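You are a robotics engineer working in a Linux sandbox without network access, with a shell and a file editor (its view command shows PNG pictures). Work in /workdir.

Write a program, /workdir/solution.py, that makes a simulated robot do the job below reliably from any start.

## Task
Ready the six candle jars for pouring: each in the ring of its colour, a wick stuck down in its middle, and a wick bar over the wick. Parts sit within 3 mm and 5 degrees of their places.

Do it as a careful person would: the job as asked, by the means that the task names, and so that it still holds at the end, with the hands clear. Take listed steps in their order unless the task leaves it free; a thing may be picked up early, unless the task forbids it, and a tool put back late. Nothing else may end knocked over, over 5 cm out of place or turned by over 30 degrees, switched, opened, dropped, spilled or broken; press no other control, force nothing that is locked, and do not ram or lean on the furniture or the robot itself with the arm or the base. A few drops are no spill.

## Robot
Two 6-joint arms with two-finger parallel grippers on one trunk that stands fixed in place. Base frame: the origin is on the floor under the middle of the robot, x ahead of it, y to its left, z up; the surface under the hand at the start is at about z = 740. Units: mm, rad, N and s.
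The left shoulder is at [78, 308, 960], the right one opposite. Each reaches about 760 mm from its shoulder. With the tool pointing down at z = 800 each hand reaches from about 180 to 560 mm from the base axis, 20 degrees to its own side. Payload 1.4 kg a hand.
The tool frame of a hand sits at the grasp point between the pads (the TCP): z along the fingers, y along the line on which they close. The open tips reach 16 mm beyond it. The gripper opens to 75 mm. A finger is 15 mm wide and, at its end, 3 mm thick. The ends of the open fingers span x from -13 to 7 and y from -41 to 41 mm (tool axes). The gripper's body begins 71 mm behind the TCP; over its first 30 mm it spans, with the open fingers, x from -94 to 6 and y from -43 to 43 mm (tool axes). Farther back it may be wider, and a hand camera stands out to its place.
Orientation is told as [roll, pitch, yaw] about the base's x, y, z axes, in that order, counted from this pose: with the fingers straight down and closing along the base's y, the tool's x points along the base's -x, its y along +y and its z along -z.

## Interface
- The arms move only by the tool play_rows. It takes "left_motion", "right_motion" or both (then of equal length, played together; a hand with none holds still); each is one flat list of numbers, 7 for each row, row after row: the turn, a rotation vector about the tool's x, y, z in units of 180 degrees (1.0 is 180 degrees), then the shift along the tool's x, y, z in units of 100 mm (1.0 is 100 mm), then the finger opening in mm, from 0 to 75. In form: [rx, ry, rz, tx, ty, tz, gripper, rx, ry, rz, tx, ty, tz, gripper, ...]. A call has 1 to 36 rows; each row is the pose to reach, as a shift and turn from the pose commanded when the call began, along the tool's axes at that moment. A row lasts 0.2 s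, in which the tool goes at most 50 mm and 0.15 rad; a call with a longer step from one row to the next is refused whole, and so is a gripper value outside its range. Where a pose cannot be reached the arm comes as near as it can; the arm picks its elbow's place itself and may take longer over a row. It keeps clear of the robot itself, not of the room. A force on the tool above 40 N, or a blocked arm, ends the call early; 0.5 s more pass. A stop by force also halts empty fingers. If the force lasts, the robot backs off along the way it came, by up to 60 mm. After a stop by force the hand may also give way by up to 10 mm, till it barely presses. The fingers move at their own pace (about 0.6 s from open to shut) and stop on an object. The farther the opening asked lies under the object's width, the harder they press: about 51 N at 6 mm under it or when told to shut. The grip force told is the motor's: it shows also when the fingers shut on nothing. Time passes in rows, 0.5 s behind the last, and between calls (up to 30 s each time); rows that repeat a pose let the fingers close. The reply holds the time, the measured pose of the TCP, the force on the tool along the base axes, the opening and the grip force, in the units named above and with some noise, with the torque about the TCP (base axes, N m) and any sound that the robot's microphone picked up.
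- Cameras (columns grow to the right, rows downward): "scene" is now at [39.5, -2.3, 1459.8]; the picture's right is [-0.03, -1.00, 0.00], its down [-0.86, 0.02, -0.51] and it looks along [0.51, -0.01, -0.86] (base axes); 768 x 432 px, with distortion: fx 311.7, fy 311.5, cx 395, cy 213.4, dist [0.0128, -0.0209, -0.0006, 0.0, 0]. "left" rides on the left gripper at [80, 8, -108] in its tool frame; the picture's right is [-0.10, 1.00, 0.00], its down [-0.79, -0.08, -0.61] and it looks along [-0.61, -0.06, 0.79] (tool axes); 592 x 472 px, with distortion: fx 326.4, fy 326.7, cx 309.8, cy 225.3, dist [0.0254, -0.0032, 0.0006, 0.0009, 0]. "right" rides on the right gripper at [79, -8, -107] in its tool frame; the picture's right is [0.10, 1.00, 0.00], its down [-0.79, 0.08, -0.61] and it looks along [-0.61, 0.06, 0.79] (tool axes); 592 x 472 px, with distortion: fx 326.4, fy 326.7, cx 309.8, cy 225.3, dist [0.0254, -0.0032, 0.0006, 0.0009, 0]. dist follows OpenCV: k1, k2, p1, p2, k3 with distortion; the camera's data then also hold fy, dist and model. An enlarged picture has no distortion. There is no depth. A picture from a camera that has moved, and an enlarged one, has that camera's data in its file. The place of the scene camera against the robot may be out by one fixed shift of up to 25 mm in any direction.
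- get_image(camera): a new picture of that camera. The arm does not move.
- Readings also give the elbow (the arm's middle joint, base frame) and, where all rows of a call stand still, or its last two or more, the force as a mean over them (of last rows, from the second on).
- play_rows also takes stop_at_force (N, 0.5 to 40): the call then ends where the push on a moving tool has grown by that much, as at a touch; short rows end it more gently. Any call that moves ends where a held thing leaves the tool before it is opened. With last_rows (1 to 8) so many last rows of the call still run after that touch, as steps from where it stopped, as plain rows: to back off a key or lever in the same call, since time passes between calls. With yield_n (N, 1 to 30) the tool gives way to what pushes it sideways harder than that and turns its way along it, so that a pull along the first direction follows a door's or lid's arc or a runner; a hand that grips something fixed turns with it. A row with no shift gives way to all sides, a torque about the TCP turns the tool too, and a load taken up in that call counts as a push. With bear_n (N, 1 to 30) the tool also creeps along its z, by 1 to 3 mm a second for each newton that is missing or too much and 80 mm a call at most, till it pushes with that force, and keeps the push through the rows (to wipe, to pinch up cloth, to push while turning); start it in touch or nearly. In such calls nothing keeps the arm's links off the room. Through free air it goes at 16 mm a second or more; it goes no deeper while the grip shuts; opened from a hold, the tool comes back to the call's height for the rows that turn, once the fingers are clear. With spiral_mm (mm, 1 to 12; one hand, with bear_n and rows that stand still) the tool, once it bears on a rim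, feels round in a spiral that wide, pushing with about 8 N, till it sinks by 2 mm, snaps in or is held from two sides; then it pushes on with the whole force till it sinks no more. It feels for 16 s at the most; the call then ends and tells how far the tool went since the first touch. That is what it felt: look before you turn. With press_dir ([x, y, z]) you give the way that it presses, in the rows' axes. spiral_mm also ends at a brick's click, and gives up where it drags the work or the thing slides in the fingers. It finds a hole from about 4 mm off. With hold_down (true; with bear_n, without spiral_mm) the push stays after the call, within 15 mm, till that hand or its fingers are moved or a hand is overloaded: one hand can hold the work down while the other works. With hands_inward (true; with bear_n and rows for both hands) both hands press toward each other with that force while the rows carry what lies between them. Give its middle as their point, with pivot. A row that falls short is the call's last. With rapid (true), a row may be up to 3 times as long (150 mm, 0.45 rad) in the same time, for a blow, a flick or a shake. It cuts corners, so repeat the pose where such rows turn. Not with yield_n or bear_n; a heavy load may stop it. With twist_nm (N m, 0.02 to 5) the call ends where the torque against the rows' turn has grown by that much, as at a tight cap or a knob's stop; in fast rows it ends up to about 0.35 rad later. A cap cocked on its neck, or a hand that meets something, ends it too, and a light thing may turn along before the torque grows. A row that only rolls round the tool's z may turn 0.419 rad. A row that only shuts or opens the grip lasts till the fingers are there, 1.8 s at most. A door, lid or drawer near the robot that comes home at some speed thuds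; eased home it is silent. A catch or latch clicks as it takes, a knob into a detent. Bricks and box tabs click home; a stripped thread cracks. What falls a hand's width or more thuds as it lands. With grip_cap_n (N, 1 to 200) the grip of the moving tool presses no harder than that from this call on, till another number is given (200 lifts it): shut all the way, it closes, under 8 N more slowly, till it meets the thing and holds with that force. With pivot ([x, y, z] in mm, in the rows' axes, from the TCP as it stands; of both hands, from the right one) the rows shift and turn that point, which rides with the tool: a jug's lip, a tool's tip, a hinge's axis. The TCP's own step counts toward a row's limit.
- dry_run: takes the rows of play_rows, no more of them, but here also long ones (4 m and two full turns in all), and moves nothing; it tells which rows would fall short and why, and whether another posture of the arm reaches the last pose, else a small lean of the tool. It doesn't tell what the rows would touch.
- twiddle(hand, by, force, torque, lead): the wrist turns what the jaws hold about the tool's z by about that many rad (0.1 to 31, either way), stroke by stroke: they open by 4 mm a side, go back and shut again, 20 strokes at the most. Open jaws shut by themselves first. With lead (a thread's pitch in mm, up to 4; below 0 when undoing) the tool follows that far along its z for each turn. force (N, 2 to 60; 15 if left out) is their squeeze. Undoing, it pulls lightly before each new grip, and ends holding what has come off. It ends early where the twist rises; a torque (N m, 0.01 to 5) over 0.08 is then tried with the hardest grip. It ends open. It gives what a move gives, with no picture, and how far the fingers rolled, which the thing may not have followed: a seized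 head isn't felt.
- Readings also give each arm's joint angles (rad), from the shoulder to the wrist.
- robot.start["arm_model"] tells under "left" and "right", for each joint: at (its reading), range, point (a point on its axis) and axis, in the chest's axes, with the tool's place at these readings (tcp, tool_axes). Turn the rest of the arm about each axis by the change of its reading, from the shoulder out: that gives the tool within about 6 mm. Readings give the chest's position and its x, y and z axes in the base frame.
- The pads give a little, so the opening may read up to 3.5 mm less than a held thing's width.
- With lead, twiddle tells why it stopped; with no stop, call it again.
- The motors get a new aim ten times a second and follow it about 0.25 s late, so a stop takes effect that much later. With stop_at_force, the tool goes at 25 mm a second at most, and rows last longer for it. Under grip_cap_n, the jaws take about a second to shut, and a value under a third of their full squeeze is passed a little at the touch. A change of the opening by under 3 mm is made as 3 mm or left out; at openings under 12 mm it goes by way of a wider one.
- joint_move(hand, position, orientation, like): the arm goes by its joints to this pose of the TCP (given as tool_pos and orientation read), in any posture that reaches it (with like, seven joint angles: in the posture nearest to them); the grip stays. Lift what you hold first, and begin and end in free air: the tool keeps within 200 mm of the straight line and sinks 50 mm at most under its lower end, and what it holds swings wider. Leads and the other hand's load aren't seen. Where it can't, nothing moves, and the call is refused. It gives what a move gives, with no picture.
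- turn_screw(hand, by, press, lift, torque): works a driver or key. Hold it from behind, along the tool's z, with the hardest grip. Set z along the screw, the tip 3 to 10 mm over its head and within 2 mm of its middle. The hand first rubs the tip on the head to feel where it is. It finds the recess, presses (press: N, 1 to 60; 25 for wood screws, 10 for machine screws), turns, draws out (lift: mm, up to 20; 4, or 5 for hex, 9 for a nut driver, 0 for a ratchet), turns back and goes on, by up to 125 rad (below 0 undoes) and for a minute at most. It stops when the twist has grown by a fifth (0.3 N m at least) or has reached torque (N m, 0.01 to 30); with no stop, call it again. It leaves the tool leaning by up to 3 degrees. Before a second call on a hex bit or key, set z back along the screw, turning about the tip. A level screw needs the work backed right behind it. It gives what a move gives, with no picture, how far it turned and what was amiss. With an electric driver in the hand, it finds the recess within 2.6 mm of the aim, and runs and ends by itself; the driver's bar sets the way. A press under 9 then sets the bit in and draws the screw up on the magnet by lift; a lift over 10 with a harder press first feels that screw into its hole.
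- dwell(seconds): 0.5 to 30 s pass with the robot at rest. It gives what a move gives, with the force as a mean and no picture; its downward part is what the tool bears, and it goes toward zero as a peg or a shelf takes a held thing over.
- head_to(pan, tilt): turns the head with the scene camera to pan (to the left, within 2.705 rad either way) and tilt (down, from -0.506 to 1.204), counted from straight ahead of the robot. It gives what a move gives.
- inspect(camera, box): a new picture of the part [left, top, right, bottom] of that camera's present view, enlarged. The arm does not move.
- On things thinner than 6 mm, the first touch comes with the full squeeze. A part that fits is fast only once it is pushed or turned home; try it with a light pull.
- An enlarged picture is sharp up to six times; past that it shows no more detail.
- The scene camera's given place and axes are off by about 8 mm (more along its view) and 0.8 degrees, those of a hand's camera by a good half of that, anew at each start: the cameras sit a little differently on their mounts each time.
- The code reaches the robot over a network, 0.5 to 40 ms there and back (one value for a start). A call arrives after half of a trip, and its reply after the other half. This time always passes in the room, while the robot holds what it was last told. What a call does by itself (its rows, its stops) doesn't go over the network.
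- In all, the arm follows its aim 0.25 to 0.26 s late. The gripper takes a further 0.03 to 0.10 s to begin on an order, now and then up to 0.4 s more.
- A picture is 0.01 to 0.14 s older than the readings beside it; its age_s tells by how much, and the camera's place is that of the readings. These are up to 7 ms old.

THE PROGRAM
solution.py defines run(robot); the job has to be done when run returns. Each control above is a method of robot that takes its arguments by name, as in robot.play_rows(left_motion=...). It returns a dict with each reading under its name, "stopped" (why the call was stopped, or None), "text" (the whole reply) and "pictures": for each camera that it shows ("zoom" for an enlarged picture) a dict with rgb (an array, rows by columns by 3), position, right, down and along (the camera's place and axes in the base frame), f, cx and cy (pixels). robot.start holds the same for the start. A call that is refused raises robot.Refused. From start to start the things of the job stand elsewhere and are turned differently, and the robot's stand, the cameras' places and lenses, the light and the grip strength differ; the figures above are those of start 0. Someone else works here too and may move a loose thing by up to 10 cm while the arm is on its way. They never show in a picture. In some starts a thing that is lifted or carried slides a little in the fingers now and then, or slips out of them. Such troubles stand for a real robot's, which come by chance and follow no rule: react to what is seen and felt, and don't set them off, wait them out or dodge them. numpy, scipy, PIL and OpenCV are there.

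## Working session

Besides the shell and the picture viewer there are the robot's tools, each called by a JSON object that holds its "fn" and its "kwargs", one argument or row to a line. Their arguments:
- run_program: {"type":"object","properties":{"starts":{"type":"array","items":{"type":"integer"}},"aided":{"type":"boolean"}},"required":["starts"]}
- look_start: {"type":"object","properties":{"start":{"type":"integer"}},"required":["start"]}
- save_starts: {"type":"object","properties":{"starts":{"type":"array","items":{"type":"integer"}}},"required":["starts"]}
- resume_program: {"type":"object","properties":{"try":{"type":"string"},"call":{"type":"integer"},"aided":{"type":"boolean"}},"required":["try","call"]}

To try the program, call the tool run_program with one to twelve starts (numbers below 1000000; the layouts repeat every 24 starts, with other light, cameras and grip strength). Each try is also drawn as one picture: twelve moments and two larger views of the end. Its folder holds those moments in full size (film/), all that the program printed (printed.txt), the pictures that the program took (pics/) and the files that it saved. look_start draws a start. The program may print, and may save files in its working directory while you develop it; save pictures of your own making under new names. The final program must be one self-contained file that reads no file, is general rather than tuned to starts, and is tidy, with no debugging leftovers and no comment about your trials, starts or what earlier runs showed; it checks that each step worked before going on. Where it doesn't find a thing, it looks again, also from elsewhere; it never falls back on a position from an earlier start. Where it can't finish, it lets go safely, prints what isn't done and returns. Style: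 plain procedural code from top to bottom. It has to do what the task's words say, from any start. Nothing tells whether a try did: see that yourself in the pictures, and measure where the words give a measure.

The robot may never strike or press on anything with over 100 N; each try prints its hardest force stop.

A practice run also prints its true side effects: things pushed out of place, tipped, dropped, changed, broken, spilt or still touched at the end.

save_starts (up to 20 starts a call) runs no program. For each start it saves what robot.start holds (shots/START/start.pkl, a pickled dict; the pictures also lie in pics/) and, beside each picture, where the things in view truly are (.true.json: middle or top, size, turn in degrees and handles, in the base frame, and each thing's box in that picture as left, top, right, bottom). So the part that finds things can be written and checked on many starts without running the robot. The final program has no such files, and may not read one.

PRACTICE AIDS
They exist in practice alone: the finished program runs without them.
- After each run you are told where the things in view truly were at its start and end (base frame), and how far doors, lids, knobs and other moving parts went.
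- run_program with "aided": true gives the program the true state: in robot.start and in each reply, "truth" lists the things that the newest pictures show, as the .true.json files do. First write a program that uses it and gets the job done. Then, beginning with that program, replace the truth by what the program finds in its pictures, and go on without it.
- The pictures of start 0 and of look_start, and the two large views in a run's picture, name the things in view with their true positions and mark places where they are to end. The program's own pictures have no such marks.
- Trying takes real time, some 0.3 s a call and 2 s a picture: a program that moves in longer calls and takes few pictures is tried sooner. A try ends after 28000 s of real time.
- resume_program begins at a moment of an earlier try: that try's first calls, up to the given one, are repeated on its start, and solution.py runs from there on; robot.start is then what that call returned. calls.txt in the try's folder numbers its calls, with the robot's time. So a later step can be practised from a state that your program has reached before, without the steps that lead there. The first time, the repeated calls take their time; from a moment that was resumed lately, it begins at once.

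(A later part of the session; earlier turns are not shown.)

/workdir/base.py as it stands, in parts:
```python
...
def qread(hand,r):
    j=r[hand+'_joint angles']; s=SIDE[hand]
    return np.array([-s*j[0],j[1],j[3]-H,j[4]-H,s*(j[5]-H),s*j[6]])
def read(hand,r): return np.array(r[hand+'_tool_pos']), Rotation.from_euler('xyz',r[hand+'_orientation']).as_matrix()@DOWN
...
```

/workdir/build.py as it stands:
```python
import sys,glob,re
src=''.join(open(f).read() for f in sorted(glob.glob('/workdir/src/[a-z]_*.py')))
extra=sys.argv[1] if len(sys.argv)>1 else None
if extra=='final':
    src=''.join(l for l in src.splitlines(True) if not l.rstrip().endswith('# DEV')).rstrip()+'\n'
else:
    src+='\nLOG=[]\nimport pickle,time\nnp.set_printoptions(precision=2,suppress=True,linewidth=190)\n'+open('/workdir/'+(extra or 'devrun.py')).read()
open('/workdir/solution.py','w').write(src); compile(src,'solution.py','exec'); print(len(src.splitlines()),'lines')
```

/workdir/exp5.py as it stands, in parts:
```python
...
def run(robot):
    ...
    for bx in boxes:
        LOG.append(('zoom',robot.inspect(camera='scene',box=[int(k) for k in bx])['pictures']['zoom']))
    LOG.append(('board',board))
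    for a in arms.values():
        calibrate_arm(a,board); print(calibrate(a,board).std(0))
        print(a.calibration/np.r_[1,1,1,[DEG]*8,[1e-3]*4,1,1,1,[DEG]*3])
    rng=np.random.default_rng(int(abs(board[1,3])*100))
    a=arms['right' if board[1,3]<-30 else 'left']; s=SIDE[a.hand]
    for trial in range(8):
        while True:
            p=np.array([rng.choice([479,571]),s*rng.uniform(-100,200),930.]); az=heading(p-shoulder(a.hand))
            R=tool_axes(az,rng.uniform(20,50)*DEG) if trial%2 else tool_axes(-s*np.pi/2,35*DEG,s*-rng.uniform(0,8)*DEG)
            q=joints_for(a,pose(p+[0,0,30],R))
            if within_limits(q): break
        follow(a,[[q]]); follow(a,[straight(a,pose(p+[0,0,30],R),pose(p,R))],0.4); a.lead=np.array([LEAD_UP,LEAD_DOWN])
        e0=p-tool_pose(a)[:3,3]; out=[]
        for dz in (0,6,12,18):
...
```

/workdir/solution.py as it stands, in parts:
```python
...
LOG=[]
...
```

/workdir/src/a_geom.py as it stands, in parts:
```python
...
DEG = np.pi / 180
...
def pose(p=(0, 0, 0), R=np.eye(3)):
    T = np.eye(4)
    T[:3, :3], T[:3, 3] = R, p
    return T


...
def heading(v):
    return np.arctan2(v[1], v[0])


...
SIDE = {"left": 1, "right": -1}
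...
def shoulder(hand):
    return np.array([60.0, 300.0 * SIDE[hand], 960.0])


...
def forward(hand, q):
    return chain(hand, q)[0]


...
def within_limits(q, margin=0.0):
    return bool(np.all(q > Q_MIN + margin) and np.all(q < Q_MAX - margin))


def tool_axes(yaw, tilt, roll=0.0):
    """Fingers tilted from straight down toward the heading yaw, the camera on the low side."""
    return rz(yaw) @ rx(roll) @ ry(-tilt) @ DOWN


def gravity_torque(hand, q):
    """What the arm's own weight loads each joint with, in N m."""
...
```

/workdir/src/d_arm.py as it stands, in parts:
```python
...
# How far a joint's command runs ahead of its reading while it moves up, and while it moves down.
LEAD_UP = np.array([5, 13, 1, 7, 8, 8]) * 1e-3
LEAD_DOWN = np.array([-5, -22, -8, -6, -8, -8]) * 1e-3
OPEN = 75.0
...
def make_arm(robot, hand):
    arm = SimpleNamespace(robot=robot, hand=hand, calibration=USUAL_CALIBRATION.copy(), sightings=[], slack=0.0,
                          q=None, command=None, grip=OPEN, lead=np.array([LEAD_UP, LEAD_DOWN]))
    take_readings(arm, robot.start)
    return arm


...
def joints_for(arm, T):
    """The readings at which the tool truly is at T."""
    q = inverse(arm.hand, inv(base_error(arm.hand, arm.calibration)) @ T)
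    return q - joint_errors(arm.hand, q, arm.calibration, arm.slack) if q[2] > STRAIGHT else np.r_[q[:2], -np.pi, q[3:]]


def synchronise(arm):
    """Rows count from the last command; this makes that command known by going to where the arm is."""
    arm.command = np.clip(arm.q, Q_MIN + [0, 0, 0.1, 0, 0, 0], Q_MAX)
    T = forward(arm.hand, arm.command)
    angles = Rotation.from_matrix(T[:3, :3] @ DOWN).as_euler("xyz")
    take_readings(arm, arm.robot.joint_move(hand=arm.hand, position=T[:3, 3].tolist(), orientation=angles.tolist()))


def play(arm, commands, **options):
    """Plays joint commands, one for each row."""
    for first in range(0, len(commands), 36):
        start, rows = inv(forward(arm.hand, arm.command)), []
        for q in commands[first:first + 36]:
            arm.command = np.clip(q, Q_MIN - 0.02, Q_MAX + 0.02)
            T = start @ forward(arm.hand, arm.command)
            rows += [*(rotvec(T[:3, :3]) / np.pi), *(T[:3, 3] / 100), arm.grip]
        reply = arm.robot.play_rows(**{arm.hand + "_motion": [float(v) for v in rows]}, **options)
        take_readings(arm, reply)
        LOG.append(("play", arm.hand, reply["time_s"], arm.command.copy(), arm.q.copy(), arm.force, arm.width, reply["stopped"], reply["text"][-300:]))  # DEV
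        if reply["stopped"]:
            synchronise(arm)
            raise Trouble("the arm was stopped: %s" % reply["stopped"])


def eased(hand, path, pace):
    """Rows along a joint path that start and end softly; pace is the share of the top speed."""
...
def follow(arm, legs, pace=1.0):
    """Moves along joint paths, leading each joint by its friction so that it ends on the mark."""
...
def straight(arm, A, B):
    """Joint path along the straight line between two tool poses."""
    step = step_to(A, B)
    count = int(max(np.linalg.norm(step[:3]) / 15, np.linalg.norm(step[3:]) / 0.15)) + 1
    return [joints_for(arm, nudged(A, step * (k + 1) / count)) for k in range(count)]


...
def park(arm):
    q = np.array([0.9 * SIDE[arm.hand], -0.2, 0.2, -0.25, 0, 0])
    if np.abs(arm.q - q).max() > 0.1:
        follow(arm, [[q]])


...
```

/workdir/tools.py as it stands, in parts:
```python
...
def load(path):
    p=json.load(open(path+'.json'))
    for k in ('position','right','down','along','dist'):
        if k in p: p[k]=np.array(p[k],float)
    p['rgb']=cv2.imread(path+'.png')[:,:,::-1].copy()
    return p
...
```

```bash
cd /workdir && cat > t3.py <<'EOF'
from dev import *
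np.set_printoptions(precision=1)
L=pickle.load(open(sys.argv[1]+'/log.pkl','rb'))
P=[x for x in L if x[0]=='play']
a,b=map(int,sys.argv[2:4])
for i in range(a,b):
    x,p=P[i],P[i-1]
    print(i,x[1][0],round(x[2],1),'dcmd',np.round((x[3]-p[3])*1e3).astype(int),'dq',np.round((x[4]-p[4])*1e3,1),'lead',np.round((x[3]-x[4])*1e3).astype(int))
EOF
python3 t3.py runs/011_start0 14 104
```

```text
14 r 40.9 dcmd [-411  190 -359   66  579  892] dq [-405.   185.  -351.9   54.7  561.4  880.4] lead [-4 13 -8  4  7  9]
15 r 43.0 dcmd [ 356 -488  857 -741 -439  184] dq [ 344.9 -459.4  842.  -733.9 -415.5  186.1] lead [  7 -15   7  -3 -17   6]
16 r 44.9 dcmd [-134 -441  626 -468  258  168] dq [-118.7 -441.4  618.3 -458.9  228.1  166.7] lead [ -8 -15  14 -12  13   7]
17 r 47.1 dcmd [-295  534 -917  857  261  419] dq [-297.2  505.1 -887.6  836.3  263.3  416.2] lead [ -6  14 -15   8  10  10]
18 r 49.0 dcmd [ -63 -315  548 -548  212   99] dq [ -64.9 -286.   522.6 -528.   215.6  104.6] lead [ -5 -15  11 -12   7   4]
19 r 51.7 dcmd [-183  375 -480  400  390 1039] dq [-182.8  345.3 -454.7  377.2  387.7 1033.5] lead [ -5  15 -14  11   9  10]
20 r 53.5 dcmd [-164 -407  573 -258  107  135] dq [-166.2 -378.9  550.2 -241.7  105.8  137.8] lead [ -3 -14   8  -5  11   7]
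21 r 55.5 dcmd [-101  620 -910  694   92   48] dq [ -99.9  592.7 -890.9  684.    88.9   49.3] lead [ -4  13 -11   5  14   5]
22 r 57.9 dcmd [ 560  150 -348   79 -514    9] dq [ 552.1  163.2 -372.7   90.9 -489.9    9.9] lead [  3   0  14  -7 -10   4]
23 r 63.2 dcmd [-1306 -1170  1044   -40  -261 -1310] dq [-1298.2 -1157.6  1043.2   -42.3  -264.7 -1296.9] lead [ -5 -13  15  -5  -6  -9]
24 r 68.0 dcmd [ 1400  1136 -1139    38   598   893] dq [ 1391.7  1104.8 -1113.4    30.1   581.9   875.8] lead [  4  19 -11   3   9   7]
25 r 69.3 dcmd [   5  -78  208 -170    0    0] dq [   5.3  -42.4  191.4 -162.6    0.4    2. ] lead [  4 -17   6  -4   9   5]
26 r 70.4 dcmd [  0  37   0  18 -19   0] dq [ 0.9  4.3  5.6  3.8 -3.5  0.8] lead [ 3 16  0  9 -6  5]
27 r 71.2 dcmd [  0   0   0 -18   0   0] dq [ -0.2   3.8   7.5 -14.2   0.2   0.6] lead [ 3 12 -7  6 -6  4]
28 r 72.3 dcmd [  0 -42   0   9   0   0] dq [ -0.2  -5.1 -13.4  18.2  -1.2   4. ] lead [  3 -25   6  -3  -5   0]
29 r 73.4 dcmd [ 0 45  0  0  0  0] dq [-0.1  2.9 14.  -8.3 -2.1 -0.5] lead [ 3 17 -8  5 -3  1]
30 r 74.8 dcmd [  0 -48   0  -3  14   0] dq [  0.8  -2.3 -15.5  10.6   3.2   0.8] lead [  3 -29   8  -8   8   0]
31 r 76.1 dcmd [ 0 50  0 -2  0  0] dq [  0.3  -0.1  15.8 -21.4   0.9  -1.1] lead [ 2 21 -8 12  7  1]
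32 r 77.4 dcmd [  0 -55   0  -8 -16   0] dq [  0.1 -10.5  -0.9   4.5  -4.3   0.4] lead [  2 -23  -7  -1  -5   0]
33 r 79.0 dcmd [ 0 63  0  2  0  0] dq [ 0.3 21.6  0.1 -3.8 -1.4  0.2] lead [ 2 19 -7  5 -4  0]
34 r 80.3 dcmd [  0 -44   0   5  14   0] dq [ 0.4 -3.9 -5.3 10.8  1.2  0.6] lead [  2 -21  -2  -1   9   0]
35 r 81.7 dcmd [ 0 44  0 11  0  0] dq [ 0.7 10.6  7.8  6.6  2.4 -1. ] lead [  1  12 -10   4   7   1]
36 r 83.1 dcmd [  0 -45   0 -14 -16   0] dq [-1.5 -7.5 -7.2 -3.7 -3.4  0.3] lead [  2 -25  -3  -7  -6   0]
37 r 83.8 dcmd [ 0  0  0 -5 -1  0] dq [ 0.4  0.3 -5.4  0.6 -1.   0. ] lead [  2 -25   3 -12  -6   0]
38 r 85.0 dcmd [ 0 41  0 -1  0  0] dq [  0.2   2.2   2.9 -14.4  -1.1   0.6] lead [ 2 13  0  1 -5  0]
39 r 85.7 dcmd [0 0 0 9 0 0] dq [ 0.2  4.9 -4.9 11.9 -2.1 -0.2] lead [ 2  8  5 -2 -3  0]
40 r 86.5 dcmd [ 0 14  0  1 15  0] dq [-0.5  6.3  4.3 -3.3  5.9  0.3] lead [ 2 16  0  2  6  0]
41 r 87.2 dcmd [  0   0   0   1 -15   0] dq [ 0.3  9.4 -4.3  9.5 -2.4 -0.2] lead [ 2  7  5 -6 -6  0]
42 r 88.4 dcmd [  0 -39   0   2   0   0] dq [  0.9 -15.3   9.1  -8.1  -2.2  -1.4] lead [  1 -16  -4   4  -4   1]
43 r 89.5 dcmd [ 0 37  0 -5 11  0] dq [-0.3  3.9 -5.  -0.7  0.8  1.2] lead [ 1 16  1  0  7  0]
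44 r 90.3 dcmd [0 3 0 0 0 0] dq [-0.3 -2.   4.9 -5.1  1.  -0.5] lead [ 1 21 -4  5  6  1]
45 r 91.0 dcmd [ 0 15  0 -6  0  0] dq [ 1.2 18.8  3.4 -4.  -0.6 -0.8] lead [ 0 17 -8  3  6  1]
46 r 92.2 dcmd [  0 -40   0   0   0   0] dq [-0.5 -0.9 -3.9 -0.7  1.6  1.7] lead [  1 -22  -4   3   5   0]
47 r 93.0 dcmd [  0  -3   0  -6 -14   0] dq [-0.7 -1.  -1.9  1.5 -1.1 -0.1] lead [  1 -24  -2  -4  -8   0]
48 r 93.7 dcmd [ 0  0  0  4 -1  0] dq [-2.4 -4.1  1.  -0.5  1.9  1.6] lead [  4 -20  -3   0 -11  -2]
49 r 94.8 dcmd [ 0 39  0  4 -3  0] dq [ 3.1  3.6  0.9  0.3 -7.6 -1.7] lead [ 1 16 -4  4 -7  0]
50 r 96.0 dcmd [  0 -41   0   3  18   0] dq [ 0.7 -6.3  2.7  1.9  2.8 -0.9] lead [  0 -19  -6   5   8   1]
51 r 97.1 dcmd [ 0 38  0 -4  0  0] dq [-0.5  5.8  0.7 -1.7  0.9  1.8] lead [ 0 14 -7  3  7 -1]
52 r 100.1 dcmd [-189 -230  189 -339 -581 -990] dq [-185.2 -196.1  177.5 -330.7 -565.1 -984.5] lead [ -3 -20   4  -6  -9  -7]
53 r 101.4 dcmd [  -5   -4  124 -121    0    0] dq [  -3.4   -6.7  115.4 -115.6   -0.4    0.8] lead [ -4 -17  12 -11  -9  -7]
54 r 102.7 dcmd [ 0 42  0 24 19  0] dq [-0.9 12.2  5.8 11.1  8.8 -3.7] lead [-3 12  7  2  1 -4]
55 r 104.1 dcmd [  0 -38   0 -18 -13   0] dq [-0.8 -2.1  2.2 -5.8 -4.8 -1.5] lead [ -3 -24   4 -11  -7  -2]
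56 r 104.8 dcmd [ 0 -3  0 -7 11  0] dq [ 0.1 -3.7  0.9 -9.6  3.1 -0.2] lead [ -3 -23   3  -8   1  -2]
57 r 106.2 dcmd [ 0 48  0  0  0  0] dq [  1.2   5.7   5.  -11.5  -2.7  -1. ] lead [-4 19 -1  3  4 -1]
58 r 106.9 dcmd [ 0  5  0  5 -1  0] dq [-0.6  7.2 -0.1  5.1 -0.4 -0.3] lead [-3 17 -1  3  3 -1]
59 r 107.6 dcmd [0 9 0 0 2 0] dq [-0.8  9.9  0.1 -0.4  3.5  0.1] lead [-2 16 -1  4  2 -1]
60 r 108.4 dcmd [  0  12   0 -14   0   0] dq [-0.4 18.8 -0.8  0.   1.1  1. ] lead [ -2   8  -1 -11   1  -2]
61 r 109.5 dcmd [  0 -38   0  -2   0   0] dq [-0.2 -9.  -0.7 -8.6  0.2 -2.1] lead [ -2 -21   0  -4   1   0]
62 r 110.6 dcmd [ 0 32  0 14  0  0] dq [-0.1  2.8 -1.8  3.   1.5  1.6] lead [-2  8  2  7 -1 -1]
63 r 111.4 dcmd [0 0 0 6 0 0] dq [ 2.3 -2.4  6.  -0.3 -4.9 -2.2] lead [-4 10 -4 14  4  1]
64 r 112.1 dcmd [0 0 0 0 2 0] dq [-1.8  1.5 -2.6  2.7  5.1  1.4] lead [-2  9 -2 11  1 -1]
65 r 115.0 dcmd [ -64 -108  -95  593  612 1280] dq [ -62.3  -80.4  -89.8  597.3  602.1 1270.5] lead [ -4 -18  -6   7  11   9]
66 r 116.4 dcmd [   0    0  135 -135    0    0] dq [  -1.2   -6.3  128.7 -128.3   -0.5    0.3] lead [ -3 -12   0   0  11   8]
67 r 117.3 dcmd [ 0 31  0 12  5  0] dq [ 0.5  5.2 -1.5  8.1  7.3  1.1] lead [-4 14  1  4  9  7]
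68 r 118.1 dcmd [  0  16   0 -13   2   0] dq [ -1.3  12.1   3.8 -12.   -0.2  -1. ] lead [-2 17 -3  3 11  8]
69 r 118.8 dcmd [0 2 0 6 4 0] dq [ 0.9  8.1 -3.1  7.4  5.5  0.9] lead [-3 11  0  2  9  7]
70 r 120.0 dcmd [  0 -37   0   0   0   0] dq [-0.6 -0.4 -3.3  4.9  3.6  1.8] lead [ -3 -26   4  -3   6   5]
71 r 120.7 dcmd [  0  -3   0   0 -19   0] dq [ -1.  -16.8   9.1 -12.1  -4.5  -0.5] lead [ -2 -12  -5   9  -8   6]
72 r 121.6 dcmd [ 0 32  0 -5 19  0] dq [ 0.6  6.3 -4.9  6.   6.3  1.9] lead [-2 14 -1 -2  4  4]
73 r 122.4 dcmd [  0   6   0   2 -17   0] dq [ 0.5 10.8  2.4  0.3 -8.9 -2.2] lead [-3 10 -3 -1 -4  6]
74 r 123.3 dcmd [  0 -28   0   2  13   0] dq [ 0.2 -2.9  1.6 -1.   1.4 -1.1] lead [ -3 -15  -4   3   7   7]
75 r 124.2 dcmd [ 0 35  0 -4  3  0] dq [-0.9  3.8 -2.4 -6.1  0.8  1.7] lead [-2 16 -2  4 10  6]
76 r 125.0 dcmd [ 0  8  0 -1  2  0] dq [ 0.1 12.7  1.8  0.3  4.  -2.4] lead [-2 11 -4  3  8  8]
77 r 125.9 dcmd [  0 -32   0   2 -13   0] dq [ 1.4 -2.  -1.2  2.6  0.1  3.6] lead [ -3 -19  -3   3  -6   4]
78 r 126.7 dcmd [ 0 -3  0  1 -2  0] dq [-2.2 -2.4  0.8  1.7  0.   0.2] lead [ -1 -20  -3   2  -8   4]
79 r 127.8 dcmd [ 0 44  0 -2  0  0] dq [ 1.4 12.7 -0.7 -2.9 -2.3 -0.2] lead [-3 11 -3  3 -5  4]
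80 r 130.4 dcmd [  368   330  -674  -354  -628 -1280] dq [  359.1   342.9  -691.7  -342.5  -627.2 -1268.5] lead [ 6 -1 15 -8 -6 -7]
81 r 131.7 dcmd [   4  -84  223 -165   16    0] dq [   4.9  -59.9  222.6 -161.3    3.9   -1.6] lead [  5 -26  16 -12   6  -6]
82 r 133.2 dcmd [  0  42   0  25 -16   0] dq [ 1.1 -0.2 17.5  8.  -4.6 -4.7] lead [ 4 16 -2  5 -5 -1]
83 r 134.8 dcmd [  0 -43   0 -27  -1   0] dq [ -0.3   1.6  -5.2 -11.5  -0.1   0.9] lead [  4 -28   4 -10  -6  -2]
84 r 135.5 dcmd [ 0 -4  0  0 -1  0] dq [ 0.  -7.9 -4.4 -1.7 -0.9 -0.1] lead [  4 -25   8  -9  -7  -2]
85 r 137.1 dcmd [ 0 47  0 19 -1  0] dq [ 1.2  6.1  5.6  2.8 -4.  -0.8] lead [ 3 16  3  7 -4 -1]
86 r 138.8 dcmd [  0 -43   0 -20   0   0] dq [ 0.1 -6.4 -6.2 -6.7 -0.8 -1.1] lead [  3 -21   9  -6  -3   0]
87 r 140.3 dcmd [ 0 44  0 22  0  0] dq [ 0.8  5.8  9.9  6.8 -1.1  1.6] lead [ 2 17 -1 10 -2 -2]
88 r 141.7 dcmd [  0 -42   0 -21  -4   0] dq [ -1.2  -0.  -15.3   2.9   1.8  -0.9] lead [  3 -24  14 -14  -8  -1]
89 r 143.2 dcmd [ 0 55  0 27 -4  0] dq [ 1.2 12.3 23.6 -1.5 -9.2  0.3] lead [ 2 18 -9 14 -3 -1]
90 r 145.0 dcmd [  0 -52   0 -43  17   0] dq [ -2.  -10.4 -13.  -23.3  11.8   0.7] lead [  4 -24   4  -6   2  -2]
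91 r 146.5 dcmd [  0  49   0  38 -12   0] dq [ 3.   2.  14.8 15.  -5.  -0.1] lead [  1  23 -11  17  -5  -2]
92 r 148.0 dcmd [  0 -49   0 -32  -5   0] dq [-0.4 -2.  -9.8 -2.7 -7.  -1.2] lead [  1 -24  -1 -12  -3   0]
93 r 149.6 dcmd [ 0 51  0 31  6  0] dq [-1.2 11.6 -2.1 12.8  0.5  0.2] lead [ 2 16  1  6  3 -1]
94 r 151.1 dcmd [  0 -46   0 -27   2   0] dq [ -0.7  -4.    3.8 -16.3   3.7  -0.2] lead [  3 -26  -3  -5   1  -1]
95 r 151.8 dcmd [ 0 -4  0 15 -6  0] dq [  2.3   0.6 -15.1  20.8  -3.2  -1.5] lead [  1 -30  12 -10  -2   1]
96 r 153.5 dcmd [ 0 59  0  0  0  0] dq [ -0.5  17.1   6.6 -11.6   1.    0.7] lead [ 1 12  5  1 -3  0]
97 r 155.1 dcmd [  0 -49   0   0   0   0] dq [ -0.8 -18.3   9.2  -0.    0.2  -0. ] lead [  2 -19  -4   1  -3   0]
98 r 156.3 dcmd [ 0 38  0 -7  0  0] dq [  0.7  10.7 -16.    4.3   0.1   0.3] lead [  1   8  12 -11  -3   0]
99 r 157.0 dcmd [0 4 0 2 0 0] dq [ 0.3 -1.4  7.2 -7.8 -0.4 -0. ] lead [ 1 13  5 -1 -3  0]
100 r 157.8 dcmd [0 2 0 3 0 0] dq [ 0.3  4.4  2.   6.9 -1.5  0. ] lead [ 1 11  3 -5 -1  0]
101 r 158.9 dcmd [  0 -33   0 -11   4   0] dq [-0.5 -1.7 -3.  -5.6  1.2 -0.9] lead [  1 -20   6 -10   2   1]
102 r 159.6 dcmd [0 0 0 8 0 0] dq [-0.3 -2.7  5.  -4.4  1.   0.4] lead [  2 -18   1   2   1   0]
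103 r 160.9 dcmd [ 0 39  0  0  0  0] dq [-0.1  7.8 -1.   2.5 -1.3 -0.1] lead [ 2 14  2 -1  2  1]
```

```bash
cd /workdir && python3 - <<'EOF'
import re
s=open('src/d_arm.py').read()
s=s.replace('q = np.array([0.9 * SIDE[arm.hand], -0.2, 0.2, -0.25, 0, 0])','q = np.array([0.25 * SIDE[arm.hand], -0.3, 0.0, -0.15, 0, 0])')
s=s.replace('LEAD_UP = np.array([5, 13, 1, 7, 8, 8])','LEAD_UP = np.array([5, 14, 10, 7, 9, 7])').replace('LEAD_DOWN = np.array([-5, -22, -8, -6, -8, -8])','LEAD_DOWN = np.array([-5, -15, -11, -7, -9, -7])')
s=s.replace('reply["text"][-300:]))','{k:v for k,v in reply.items() if k!="pictures"}))')
s=re.sub(r'        print\(arm.hand, "board".*\n','',s)
open('src/d_arm.py','w').write(s)
s=open('exp5.py').read()
i=s.index("    for trial in range(8)")
s=s[:i]+'''    for k in range(6): play(a,[a.command])
    for trial in range(8):
        while True:
            p=np.array([rng.choice([479,571]),s*rng.uniform(-100,200),880.]); az=heading(p-shoulder(a.hand))
            p[2]=rng.choice([870,890])
            R=tool_axes(az,rng.uniform(20,45)*DEG) if trial%2 else tool_axes(-s*np.pi/2,35*DEG,s*-rng.uniform(0,8)*DEG)
            q=joints_for(a,pose(p+[0,0,60],R))
            if within_limits(q): break
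        LOG.append(('tag','big')); follow(a,[[q]]); LOG.append(('tag','desc')); follow(a,[straight(a,pose(p+[0,0,60],R),pose(p,R))],[0.2,0.5][trial//2%2])
        for j in (3,4):
            LOG.append(('tag','w%d'%j))
            for d in rng.choice([-10,-6,-3,3,6,10],4):
                c=a.command.copy(); qj=jq(a)[j]; c[j]=qj+d*1e-3+(LEAD_UP if d>0 else LEAD_DOWN)[j]; LOG.append(('want',j,d)); play(a,eased(a.hand,[a.command,c],.3))
        LOG.append(('tag','sh'))
        for k,d in enumerate((10,10,10)):
            c=a.command.copy(); c[1]=(jq(a)[1]+LEAD_UP[1] if k==0 else c[1])+d*1e-3; LOG.append(('want',1,d)); play(a,eased(a.hand,[a.command,c],.3))
        LOG.append(('tag','up')); follow(a,[[q]])
    print(time.time()-T0)
    pickle.dump(LOG,open('log.pkl','wb'))
def jq(a):
    r=[x for x in LOG if x[0]=='play'][-1][-1]; j=r[a.hand+'_joint angles']; s=SIDE[a.hand]; H=np.pi/2
    return np.array([-s*j[0],j[1],j[3]-H,j[4]-H,s*(j[5]-H),s*j[6]])
'''
open('exp5.py','w').write(s)
EOF
python3 build.py exp5.py
```

```text
688 lines
```

{"fn": "run_program", "kwargs": {
  "starts": [1,2,13]
}}

```text
start 1: the program ran to its end; ended at 187 s after 171 calls; force stops 0; side effects: none; picture: runs/012_start1/film.png
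truly, at the start (base frame, mm): candle jar middle [377.0, 417.0, 770.0], turned 139.0 degrees; tabbed wick middle [415.0, -225.0, 789.0], turned -104.0 degrees; wick bar middle [698.0, -96.0, 747.0], turned 92.0 degrees; candle jar middle [529.0, 289.0, 770.0], turned -10.0 degrees; tabbed wick middle [400.0, -284.0, 789.0], turned -104.0 degrees; wick bar middle [657.0, -237.0, 747.0], turned 137.0 degrees; candle jar middle [614.0, 201.0, 770.0], turned -56.0 degrees; tabbed wick middle [386.0, -342.0, 789.0], turned -104.0 degrees; wick bar middle [589.0, -311.0, 747.0], turned -9.0 degrees; candle jar middle [500.0, 462.0, 770.0], turned 94.0 degrees; tabbed wick middle [473.0, -240.0, 789.0], turned -104.0 degrees; wick bar middle [707.0, -319.0, 747.0], turned -27.0 degrees; candle jar middle [623.0, 329.0, 770.0], turned 147.0 degrees; tabbed wick middle [458.0, -298.0, 789.0], turned -104.0 degrees; wick bar middle [571.0, -372.0, 747.0], turned 30.0 degrees; candle jar middle [312.0, 291.0, 770.0], turned -55.0 degrees
truly, at the end (base frame, mm): candle jar middle [377.0, 417.0, 770.0], turned 139.0 degrees; tabbed wick middle [415.0, -225.0, 789.0], turned -104.0 degrees; wick bar middle [698.0, -96.0, 747.0], turned 92.0 degrees; candle jar middle [529.0, 289.0, 770.0], turned -10.0 degrees; tabbed wick middle [400.0, -284.0, 789.0], turned -104.0 degrees; wick bar middle [657.0, -237.0, 747.0], turned 137.0 degrees; candle jar middle [614.0, 201.0, 770.0], turned -56.0 degrees; tabbed wick middle [386.0, -342.0, 789.0], turned -104.0 degrees; wick bar middle [589.0, -311.0, 747.0], turned -9.0 degrees; candle jar middle [500.0, 462.0, 770.0], turned 94.0 degrees; tabbed wick middle [473.0, -240.0, 789.0], turned -104.0 degrees; wick bar middle [707.0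, -319.0, 747.0], turned -27.0 degrees; candle jar middle [623.0, 329.0, 770.0], turned 147.0 degrees; tabbed wick middle [458.0, -298.0, 789.0], turned -104.0 degrees; wick bar middle [571.0, -372.0, 747.0], turned 30.0 degrees; candle jar middle [312.0, 291.0, 770.0], turned -55.0 degrees
board [513.78 -10.91 770.07] -0.6468601536466868 1.0
[1.   0.81 1.89 0.31 1.01 1.12]
[ 8.9   8.85 -4.06  0.22 -0.41 -0.06  0.47 -0.72  4.11 -1.51  3.25  0.16 -0.07  9.49 24.69  0.46  2.13 -2.78 -0.49  0.01 -0.07]
[0.8  1.   1.16 0.64 0.59 0.87]
[ -4.54   0.53  -0.46  -0.52  -1.08  -1.78   0.35  -0.17   1.05   3.87  -0.73   0.49   1.24   9.1   24.68   0.29  -5.42 -16.49  -0.19   0.02   0.02]
225.55546832084656

start 2: the program ran to its end; ended at 187 s after 171 calls; force stops 0; side effects: none; picture: runs/012_start2/film.png
truly, at the start (base frame, mm): candle jar middle [728.0, 355.0, 770.0], turned 6.0 degrees; tabbed wick middle [324.0, -126.0, 789.0], turned -67.0 degrees; wick bar middle [539.0, -123.0, 747.0], turned 4.0 degrees; candle jar middle [338.0, 301.0, 770.0], turned 117.0 degrees; tabbed wick middle [348.0, -181.0, 789.0], turned -67.0 degrees; wick bar middle [616.0, -125.0, 747.0], turned -101.0 degrees; candle jar middle [328.0, 182.0, 770.0], turned -166.0 degrees; tabbed wick middle [372.0, -236.0, 789.0], turned -67.0 degrees; wick bar middle [553.0, -237.0, 747.0], turned 18.0 degrees; candle jar middle [628.0, 404.0, 770.0], turned -118.0 degrees; tabbed wick middle [379.0, -102.0, 789.0], turned -67.0 degrees; wick bar middle [703.0, -222.0, 747.0], turned -156.0 degrees; candle jar middle [526.0, 295.0, 770.0], turned -35.0 degrees; tabbed wick middle [403.0, -157.0, 789.0], turned -67.0 degrees; wick bar middle [517.0, -340.0,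 747.0], turned -156.0 degrees; candle jar middle [501.0, 490.0, 770.0], turned 169.0 degrees
truly, at the end (base frame, mm): candle jar middle [728.0, 355.0, 770.0], turned 6.0 degrees; tabbed wick middle [324.0, -126.0, 789.0], turned -67.0 degrees; wick bar middle [539.0, -123.0, 747.0], turned 4.0 degrees; candle jar middle [338.0, 301.0, 770.0], turned 117.0 degrees; tabbed wick middle [348.0, -181.0, 789.0], turned -67.0 degrees; wick bar middle [616.0, -125.0, 747.0], turned -101.0 degrees; candle jar middle [328.0, 182.0, 770.0], turned -166.0 degrees; tabbed wick middle [372.0, -236.0, 789.0], turned -67.0 degrees; wick bar middle [553.0, -237.0, 747.0], turned 18.0 degrees; candle jar middle [628.0, 404.0, 770.0], turned -118.0 degrees; tabbed wick middle [379.0, -102.0, 789.0], turned -67.0 degrees; wick bar middle [703.0, -222.0, 747.0], turned -156.0 degrees; candle jar middle [526.0, 295.0, 770.0], turned -35.0 degrees; tabbed wick middle [403.0, -157.0, 789.0], turned -67.0 degrees; wick bar middle [517.0, -340.0, 747.0], turned -156.0 degrees; candle jar middle [501.0, 490.0, 770.0], turned 169.0 degrees
board [513.71  98.81 753.63] 0.2950100734048758 1.0
[0.63 1.08 0.69 0.43 0.45 0.54]
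[-18.39  10.62   1.11   0.25  -0.7    0.76   0.04   0.07  -2.83  -1.34   1.84   0.47   0.74   5.76  17.48   2.51   0.38  -1.38  -0.52   0.04  -0.02]
[0.47 0.79 0.95 0.38 0.37 0.52]
[-6.56 10.72  2.6  -0.16 -0.86  0.75  0.13  0.63 -1.24 -2.12 -0.29  0.29  0.92  2.3  25.48  3.25  0.63  2.16 -0.2   0.37  0.27]
222.20603442192078

start 13: the program ran to its end; ended at 181 s after 171 calls; force stops 0; side effects: none; picture: runs/012_start13/film.png
truly, at the start (base frame, mm): candle jar middle [332.0, 167.0, 770.0], turned -111.0 degrees; tabbed wick middle [384.0, -149.0, 789.0], turned -81.0 degrees; wick bar middle [672.0, -64.0, 747.0], turned 101.0 degrees; candle jar middle [447.0, 333.0, 770.0], turned -16.0 degrees; tabbed wick middle [393.0, -208.0, 789.0], turned -81.0 degrees; wick bar middle [570.0, -119.0, 747.0], turned 8.0 degrees; tabbed wick middle [402.0, -268.0, 789.0], turned -81.0 degrees; wick bar middle [663.0, -168.0, 747.0], turned 8.0 degrees; candle jar middle [545.0, 492.0, 770.0], turned 179.0 degrees; tabbed wick middle [443.0, -140.0, 789.0], turned -81.0 degrees; wick bar middle [550.0, -191.0, 747.0], turned 20.0 degrees; candle jar middle [277.0, 269.0, 770.0], turned 47.0 degrees; tabbed wick middle [452.0, -199.0, 789.0], turned -81.0 degrees; wick bar middle [653.0, -224.0, 747.0], turned -26.0 degrees; candle jar middle [610.0, 308.0, 770.0], turned 128.0 degrees; tabbed wick middle [461.0, -259.0, 789.0], turned -81.0 degrees
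truly, at the end (base frame, mm): candle jar middle [332.0, 167.0, 770.0], turned -111.0 degrees; tabbed wick middle [384.0, -149.0, 789.0], turned -81.0 degrees; wick bar middle [672.0, -64.0, 747.0], turned 101.0 degrees; candle jar middle [447.0, 333.0, 770.0], turned -16.0 degrees; tabbed wick middle [393.0, -208.0, 789.0], turned -81.0 degrees; wick bar middle [570.0, -119.0, 747.0], turned 8.0 degrees; candle jar middle [458.0, 577.0, 770.0], turned 149.0 degrees; tabbed wick middle [402.0, -268.0, 789.0], turned -81.0 degrees; wick bar middle [663.0, -168.0, 747.0], turned 8.0 degrees; candle jar middle [545.0, 492.0, 770.0], turned 179.0 degrees; tabbed wick middle [443.0, -140.0, 789.0], turned -81.0 degrees; wick bar middle [550.0, -191.0, 747.0], turned 20.0 degrees; candle jar middle [277.0, 269.0, 770.0], turned 47.0 degrees; tabbed wick middle [452.0, -199.0, 789.0], turned -81.0 degrees; wick bar middle [653.0, -224.0, 747.0], turned -26.0 degrees; candle jar middle [610.0, 308.0, 770.0], turned 128.0 degrees
board [529.97 119.79 770.91] -0.3128595255963567 1.0
[1.38 1.24 1.4  0.56 1.03 0.75]
[-2.91 20.81  4.21 -0.02 -0.36 -0.25  0.1   0.17 -3.24  2.13 -5.33  0.05  1.41  4.98 33.69 -0.26  2.73 -0.8  -0.5   0.1   0.23]
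[0.85 0.46 1.03 0.84 0.39 0.8 ]
[ 8.75 33.32  0.63 -0.03 -1.27  0.59  0.18  0.52 -0.98 -2.17  0.3   0.41  1.42  5.24 24.9   2.54  2.16  3.19  0.26  0.03 -0.04]
215.94933915138245
```

```bash
cd /workdir && cat > t4.py <<'EOF'
from dev import *
import base
np.set_printoptions(precision=1)
res={}
for run in sys.argv[1:]:
    L=pickle.load(open('runs/'+run+'/log.pkl','rb')); tag='cal'; prev=None; want=None; hold=[]
    for x in L:
        if x[0]=='tag': tag=x[1]
        if x[0]=='want': want=x[1:]
        if x[0]!='play': continue
        h=x[1]; r=x[-1]; q=base.qread(h,r); cmd=x[3]; tcp=np.array(r[h+'_tool_pos']); el=np.array(r[h+'_elbow'])
        cur=(h,cmd,q,tcp,el,x[4])
        if prev and prev[0]==h:
            if np.all(cmd==prev[1]) and tag=='cal': hold.append(np.r_[q*1e3,tcp,el,x[4]*1e3])
            res.setdefault(tag,[]).append((run,want,cmd-prev[1],q-prev[2],cmd-q,tcp-prev[3],q,tcp-forward(h,q)[:3,3],x[4]-q,gravity_torque(h,q)))
        prev=cur
    print(run,'hold std',np.round(np.std(hold,0),2))
A=sum(res.values(),[])
print('tcp-fk',np.std([a[7] for a in A],0),np.mean([a[7] for a in A],0),'ik-q',np.std([a[8] for a in A],0)*1e3)
for tag in ('cal','big','up','desc'):
    for j in range(6):
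        out=[]
        for run in sys.argv[1:]:
          for sg in (1,-1):
            v=[a[4][j]*1e3 for a in res[tag] if a[3][j]*sg>0.02 and a[0]==run]
            out.append('%5.1f+-%3.1f'%(np.mean(v),np.std(v)) if v else '     -    ')
        print(tag,j,'  '.join(out))
for tag in ('w3','w4','sh'):
    j={'w3':3,'w4':4,'sh':1}[tag]
    for run in sys.argv[1:]:
        R=[a for a in res[tag] if a[0]==run]
        print(tag,run,' '.join('%d>%.0f'%(a[1][1],a[3][j]*1e3) for a in R[:24]))
    print('  others',np.std([a[3] for a in res[tag]],0)*1e3)
EOF
python3 t4.py 012_start1 012_start2 012_start13
```

```text
012_start1 hold std [0.  0.  0.  0.  0.  0.  0.1 0.  0.  0.  0.  0.  0.1 0.2 0.3 0.1 0.  0.1]
012_start2 hold std [0.  0.  0.  0.  0.  0.  0.  0.  0.1 0.  0.  0.  0.  0.3 0.3 0.4 0.  0. ]
012_start13 hold std [0.  0.  0.  0.  0.  0.  0.  0.  0.  0.  0.  0.  0.1 0.2 0.3 0.1 0.  0.1]
tcp-fk [0.3 0.3 0.4] [0. 0. 0.] ik-q [0.7 1.2 1.9 1.7 0.9 1. ]
cal 0   4.8+-2.6   -4.9+-1.5    4.3+-1.7   -4.4+-2.2    3.4+-1.9   -5.0+-1.5
cal 1  19.6+-6.4  -13.8+-6.7   17.3+-6.4  -13.3+-3.2   15.3+-8.8  -15.4+-5.0
cal 2   5.7+-4.9  -18.5+-11.0    8.2+-4.5  -17.2+-10.3   10.2+-3.9  -12.5+-18.7
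cal 3  12.1+-7.2   -6.8+-3.0    9.6+-7.2   -7.4+-4.2    8.2+-8.5   -9.6+-3.7
cal 4   8.6+-2.0   -8.9+-3.1    8.3+-2.0   -7.4+-1.9    9.8+-3.7   -5.6+-2.4
cal 5   5.8+-2.4   -4.5+-0.5    8.6+-2.8   -8.0+-4.0    7.4+-2.3   -5.5+-1.5
big 0   4.9+-1.5   -6.7+-1.7    6.9+-0.8   -6.6+-1.1    3.8+-0.6   -4.1+-1.1
big 1  17.5+-9.4   -9.9+-10.5   16.9+-5.1  -19.3+-2.3   16.3+-5.5  -12.7+-3.8
big 2  -7.0+-20.2  -20.8+-27.5    3.8+-5.9  -14.9+-11.8    2.2+-5.3  -16.0+-9.1
big 3  17.9+-6.5   -9.6+-6.0    8.8+-9.9   -7.7+-2.4    8.0+-5.9   -3.5+-6.2
big 4   4.3+-3.0  -10.6+-1.6    7.6+-2.9   -9.8+-1.6    6.4+-0.5   -9.4+-1.0
big 5   4.9+-1.8   -8.0+-2.7    5.9+-0.5   -5.7+-1.2    9.8+-1.2   -7.0+-2.4
up 0      -           -           -           -           -           -    
up 1  17.7+-5.9  -15.0+-4.3       -      -23.0+-6.3    7.5+-0.0  -17.8+-1.1
up 2      -      -16.8+-7.6       -       -6.1+-9.7       -      -11.9+-5.8
up 3   9.2+-5.1       -        4.2+-6.9       -        6.3+-4.8       -    
up 4   1.7+-0.0   -9.4+-0.0    8.9+-0.0   -6.8+-0.0    9.0+-0.2       -    
up 5      -           -           -           -           -           -    
desc 0      -           -           -           -           -           -    
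desc 1  17.3+-2.0  -17.4+-7.5   13.5+-2.1       -       14.8+-2.2   -6.5+-0.0
desc 2   1.6+-8.2       -        8.5+-4.0       -        2.7+-5.7       -    
desc 3      -       -4.9+-4.5       -       -8.2+-4.2       -       -5.4+-5.4
desc 4      -           -           -           -           -           -    
desc 5      -           -           -           -           -           -    
w3 012_start1 6>7 6>6 -3>-7 -6>-9 6>5 -3>-7 -6>0 -10>-14 6>9 10>3 -10>-14 -10>-19 -3>2 3>2 -10>-2 3>5 -10>-7 10>12 6>4 -6>-7 -3>-2 -10>0 -10>0 3>8
w3 012_start2 10>15 3>0 -3>-3 6>3 3>3 -6>-3 3>2 6>1 6>6 3>7 -6>-14 10>14 -3>0 -3>0 -3>0 -10>-12 10>13 -10>-9 10>16 -6>-2 -10>2 6>9 -10>-5 -10>-4
w3 012_start13 10>17 10>14 -3>-8 6>7 -6>-4 3>2 -3>-5 6>0 -3>-9 3>-2 3>0 10>7 -10>-12 3>7 10>3 10>9 -10>-14 -3>-5 6>7 -3>-2 -6>-16 -3>-3 3>3 10>7
  others [1.1 2.4 3.8 8.4 1.4 1.5]
w4 012_start1 6>11 -3>-4 10>9 -6>-2 -10>-10 -3>0 -10>-11 -10>-8 6>5 6>7 6>6 10>8 3>7 3>9 3>7 -6>-7 3>6 -10>-7 -6>-2 6>5 10>16 -3>-5 -6>-7 6>14
w4 012_start2 -3>0 -6>-5 -10>-5 10>10 -3>-2 -6>-12 -6>-9 -6>-3 10>9 -3>-5 3>3 6>7 -6>-7 -6>-2 -6>-9 10>14 -6>-4 10>13 -6>-6 -6>-1 3>5 10>12 -3>-3 3>7
w4 012_start13 -10>-11 3>9 10>11 -3>-7 -3>-7 3>5 -10>-11 10>13 3>6 -6>-9 -6>-7 6>10 -6>-9 -6>-12 6>5 6>5 -3>-7 6>6 -10>-13 10>11 -6>-7 3>7 -3>-10 -10>-14
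  others [1.2 1.5 4.1 5.2 8.4 1.5]
sh 012_start1 10>9 10>7 10>14 10>2 10>16 10>7 10>5 10>14 10>7 10>4 10>12 10>9 10>12 10>0 10>21 10>7 10>9 10>7 10>2 10>11 10>7 10>1 10>7 10>14
sh 012_start2 10>5 10>12 10>14 10>5 10>10 10>14 10>16 10>8 10>13 10>7 10>13 10>5 10>14 10>5 10>6 10>7 10>15 10>6 10>12 10>10 10>9 10>12 10>14 10>7
sh 012_start13 10>12 10>0 10>19 10>13 10>8 10>7 10>10 10>7 10>9 10>7 10>8 10>11 10>12 10>0 10>22 10>5 10>17 10>5 10>3 10>7 10>9 10>4 10>17 10>7
  others [1.3 4.8 3.  3.6 2.4 1.3]
```

```bash
cd /workdir && cat > exp6.py <<'EOF'
def run(robot):
    np.set_printoptions(precision=1)
    a=make_arm(robot,'right'); synchronise(a); b=make_arm(robot,'left'); synchronise(b); park(b)
    def jq():
        r=[x for x in LOG if x[0]=='play'][-1][-1]; j=r['right_joint angles']; s=-1; H=np.pi/2
        return np.array([-s*j[0],j[1],j[3]-H,j[4]-H,s*(j[5]-H),s*j[6]])
    q0=joints_for(a,pose([560,-100,900],tool_axes(.38,.65))); print(q0/DEG)
    def approach():
        follow(a,[[q0-[.1,.1,-.1,.1,.1,.1]]]); follow(a,[[q0]],.3); print('approach',(jq()-q0)*1e3,a.reading[:3,3])
    approach(); approach()
    for k in range(25):
        c=a.command.copy(); c[5]+=.0012; play(a,[c])
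    print('tiny roll',(jq()-q0)*1e3)
    approach()
    out=[]
    for k in range(25):
        c=a.command.copy(); c[4]+=.0012; play(a,[c]); out.append((jq()-q0)*1e3)
    print(np.round(np.array(out).T).astype(int))
    approach()
    out=[]
    for k in range(25):
        c=a.command.copy(); c[3]+=.002; play(a,[c]); out.append((jq()-q0)*1e3)
    print(np.round(np.array(out).T).astype(int))
    approach()
    rng=np.random.default_rng(0)
    for rep in range(2):
        for k in range(25):
            c=q0+rng.normal(0,.01,6); play(a,[c])
        approach()
    synchronise(a); approach()
    r=robot.dry_run(right_motion=[0.01234,0,0,0.12345,0,0,75]); print(r['text'])
    print(LOG[-1][-1]['text'])
EOF
python3 build.py exp6.py
```

```text
677 lines
```

{"fn": "run_program", "kwargs": {
  "starts": [0]
}}

```text
start 0: the program ran to its end; ended at 131 s after 146 calls; force stops 0; side effects: none; picture: runs/013_start0/film.png
truly, at the start (base frame, mm): candle jar middle [517.0, 211.0, 770.0], turned -45.0 degrees; tabbed wick middle [377.0, -306.0, 789.0], turned -108.0 degrees; wick bar middle [559.0, -293.0, 747.0], turned 13.0 degrees; candle jar middle [303.0, -108.0, 770.0], turned 122.0 degrees; tabbed wick middle [359.0, -363.0, 789.0], turned -108.0 degrees; wick bar middle [562.0, -372.0, 747.0], turned 5.0 degrees; candle jar middle [685.0, 166.0, 770.0], turned -120.0 degrees; tabbed wick middle [340.0, -420.0, 789.0], turned -108.0 degrees; wick bar middle [663.0, -318.0, 747.0], turned -85.0 degrees; candle jar middle [578.0, 342.0, 770.0], turned -28.0 degrees; tabbed wick middle [434.0, -324.0, 789.0], turned -108.0 degrees; wick bar middle [560.0, -430.0, 747.0], turned 10.0 degrees; candle jar middle [350.0, 404.0, 770.0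], turned -88.0 degrees; tabbed wick middle [416.0, -381.0, 789.0], turned -108.0 degrees; wick bar middle [656.0, -503.0, 747.0], turned -13.0 degrees; candle jar middle [402.0, 80.0, 770.0], turned 150.0 degrees
truly, at the end (base frame, mm): candle jar middle [517.0, 211.0, 770.0], turned -45.0 degrees; tabbed wick middle [377.0, -306.0, 789.0], turned -108.0 degrees; wick bar middle [559.0, -293.0, 747.0], turned 13.0 degrees; candle jar middle [303.0, -108.0, 770.0], turned 122.0 degrees; tabbed wick middle [359.0, -363.0, 789.0], turned -108.0 degrees; wick bar middle [562.0, -372.0, 747.0], turned 5.0 degrees; candle jar middle [685.0, 166.0, 770.0], turned -120.0 degrees; tabbed wick middle [340.0, -420.0, 789.0], turned -108.0 degrees; wick bar middle [663.0, -318.0, 747.0], turned -85.0 degrees; candle jar middle [578.0, 342.0, 770.0], turned -28.0 degrees; tabbed wick middle [434.0, -324.0, 789.0], turned -108.0 degrees; wick bar middle [560.0, -430.0, 747.0], turned 10.0 degrees; candle jar middle [350.0, 404.0, 770.0], turned -88.0 degrees; tabbed wick middle [416.0, -381.0, 789.0], turned -108.0 degrees; candle jar middle [402.0, 80.0, 770.0], turned 150.0 degrees; tabbed wick middle [397.0, -438.0, 789.0], turned -108.0 degrees
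[ 21.8  37.2 -12.5 -62.9  -0.   -0. ]
approach [ 0.9  1.4 -1.8  2.6  0.1  0.5] [562.2 -98.1 905.8]
approach [-2.1 -1.6  3.2 -1.4  4.1 -2.5] [562.3 -99.1 905.8]
tiny roll [ 0.9  4.4 -8.8  7.6  4.1 28.5]
approach [-2.1  1.4  0.2 -1.4  2.1  5.5] [563.1 -99.4 905.6]
[[-2  1  1  1  1 -1 -1  1  1  1 -1 -1 -1  1  1  1 -1  1  1  1 -1  1  1  1 -1]
 [ 1  1  1  1  3  3  3  3  3  3  3  3  3  4  4  4  3  4  4  4  4  4  4  4  4]
 [ 0  0  0  0 -4 -9 -7 -9 -9 -9 -9 -7 -7 -9 -9 -9 -9 -9 -9 -9 -9 -9 -9 -9 -9]
 [-3 -1 -1 -1 10  8  8  8  8  8  8  6  6  8  8  8  8  8  8  8  8  8  8  8  8]
 [ 2  2  2  2  9  9  9  9  9  9 21 21 21 23 23 23 23 21 21 21 30 28 30 30 30]
 [ 5  5  5  5  5  5  5  5  5  5  7  7  7  7  7  7  7  7  7  5  7  7  7  7  7]]
approach [-4.1  1.4 -3.8  3.6  9.1  3.5] [562.7 -99.1 906.4]
[[-4 -4 -2 -2 -1 -2 -1 -1 -1 -1 -1 -1 -1 -1 -1 -1 -1 -1 -1 -1 -1 -1 -1 -1 -1]
 [ 1  1  1  1  3  3  3  3  3  3  3  3  3  3  3  3  1  3  3  3  3  3  3  3  3]
 [-4 -4 -4 -4 -6 -6 -4 -4 -4 -4 -4 -4 -4 -4 -4 -6 -4 -4 -4 -2 -2 -4 -4 -4 -2]
 [ 4  4  4 15 15 15 15 15 25 25 25 25 25 25 36 36 36 36 36 36 36 50 48 48 48]
 [ 9  9  9  7  7  7  7  7  7  7  7  7  7  7  7  7  7  7  7  7  7  7  7  7  7]
 [ 3  3  3  3  3  3  3  3  3  3  3  3  3  3  3  3  3  3  3  3  5  5  5  5  5]]
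approach [-1.1 -3.6  7.2 -3.4 -1.9  3.5] [562.4 -99.8 906.5]
approach [-2.1 -3.6  8.2 -4.4  0.1  3.5] [ 562.1 -100.2  905.9]
approach [-4.1 -8.6 12.2 -6.4  4.1  0.5] [ 561.6 -100.5  906.8]
approach [ 0.9 -3.6  3.2 -4.4 -2.9 -2.5] [562.5 -98.2 907.4]
every row is in reach
time_s: 130.8
left_tool_pos: [274.7, 351.4, 1111.2]
left_orientation: [-0.01, -0.466, 0.248]
left_wrist_force: [0.3, -0.2, 0.9]
left_wrist_torque: [0.03, -0.01, -0.01]
left_width: 75.0
left_grasp_force: 0.1
left_joint angles: [-0.243, -0.314, 0.0, 1.562, 1.426, 1.564, 0.005]
left_elbow: [0.2, 285.0, 1210.9]
right_tool_pos: [562.5, -98.2, 907.4]
right_orientation: [0.0, -0.67, 0.377]
right_wrist_force: [-2.1, -1.2, 0.5]
right_wrist_torque: [-0.04, 0.03, -0.09]
right_width: 75.0
right_grasp_force: 0.1
right_joint angles: [0.382, 0.646, 0.0, 1.356, 0.468, 1.574, 0.003]
right_elbow: [226.1, -232.9, 1171.0]
right joints allow a turn about the tool's z of: [2.094, -2.094]
chest position: [0.1, 0.0, 960.0]
chest axes: [[1.0, 0.0, 0.0], [0.0, 1.0, 0.0], [0.0, 0.0, 1.0]]
head pan, tilt: [-0.026, 1.035]
```

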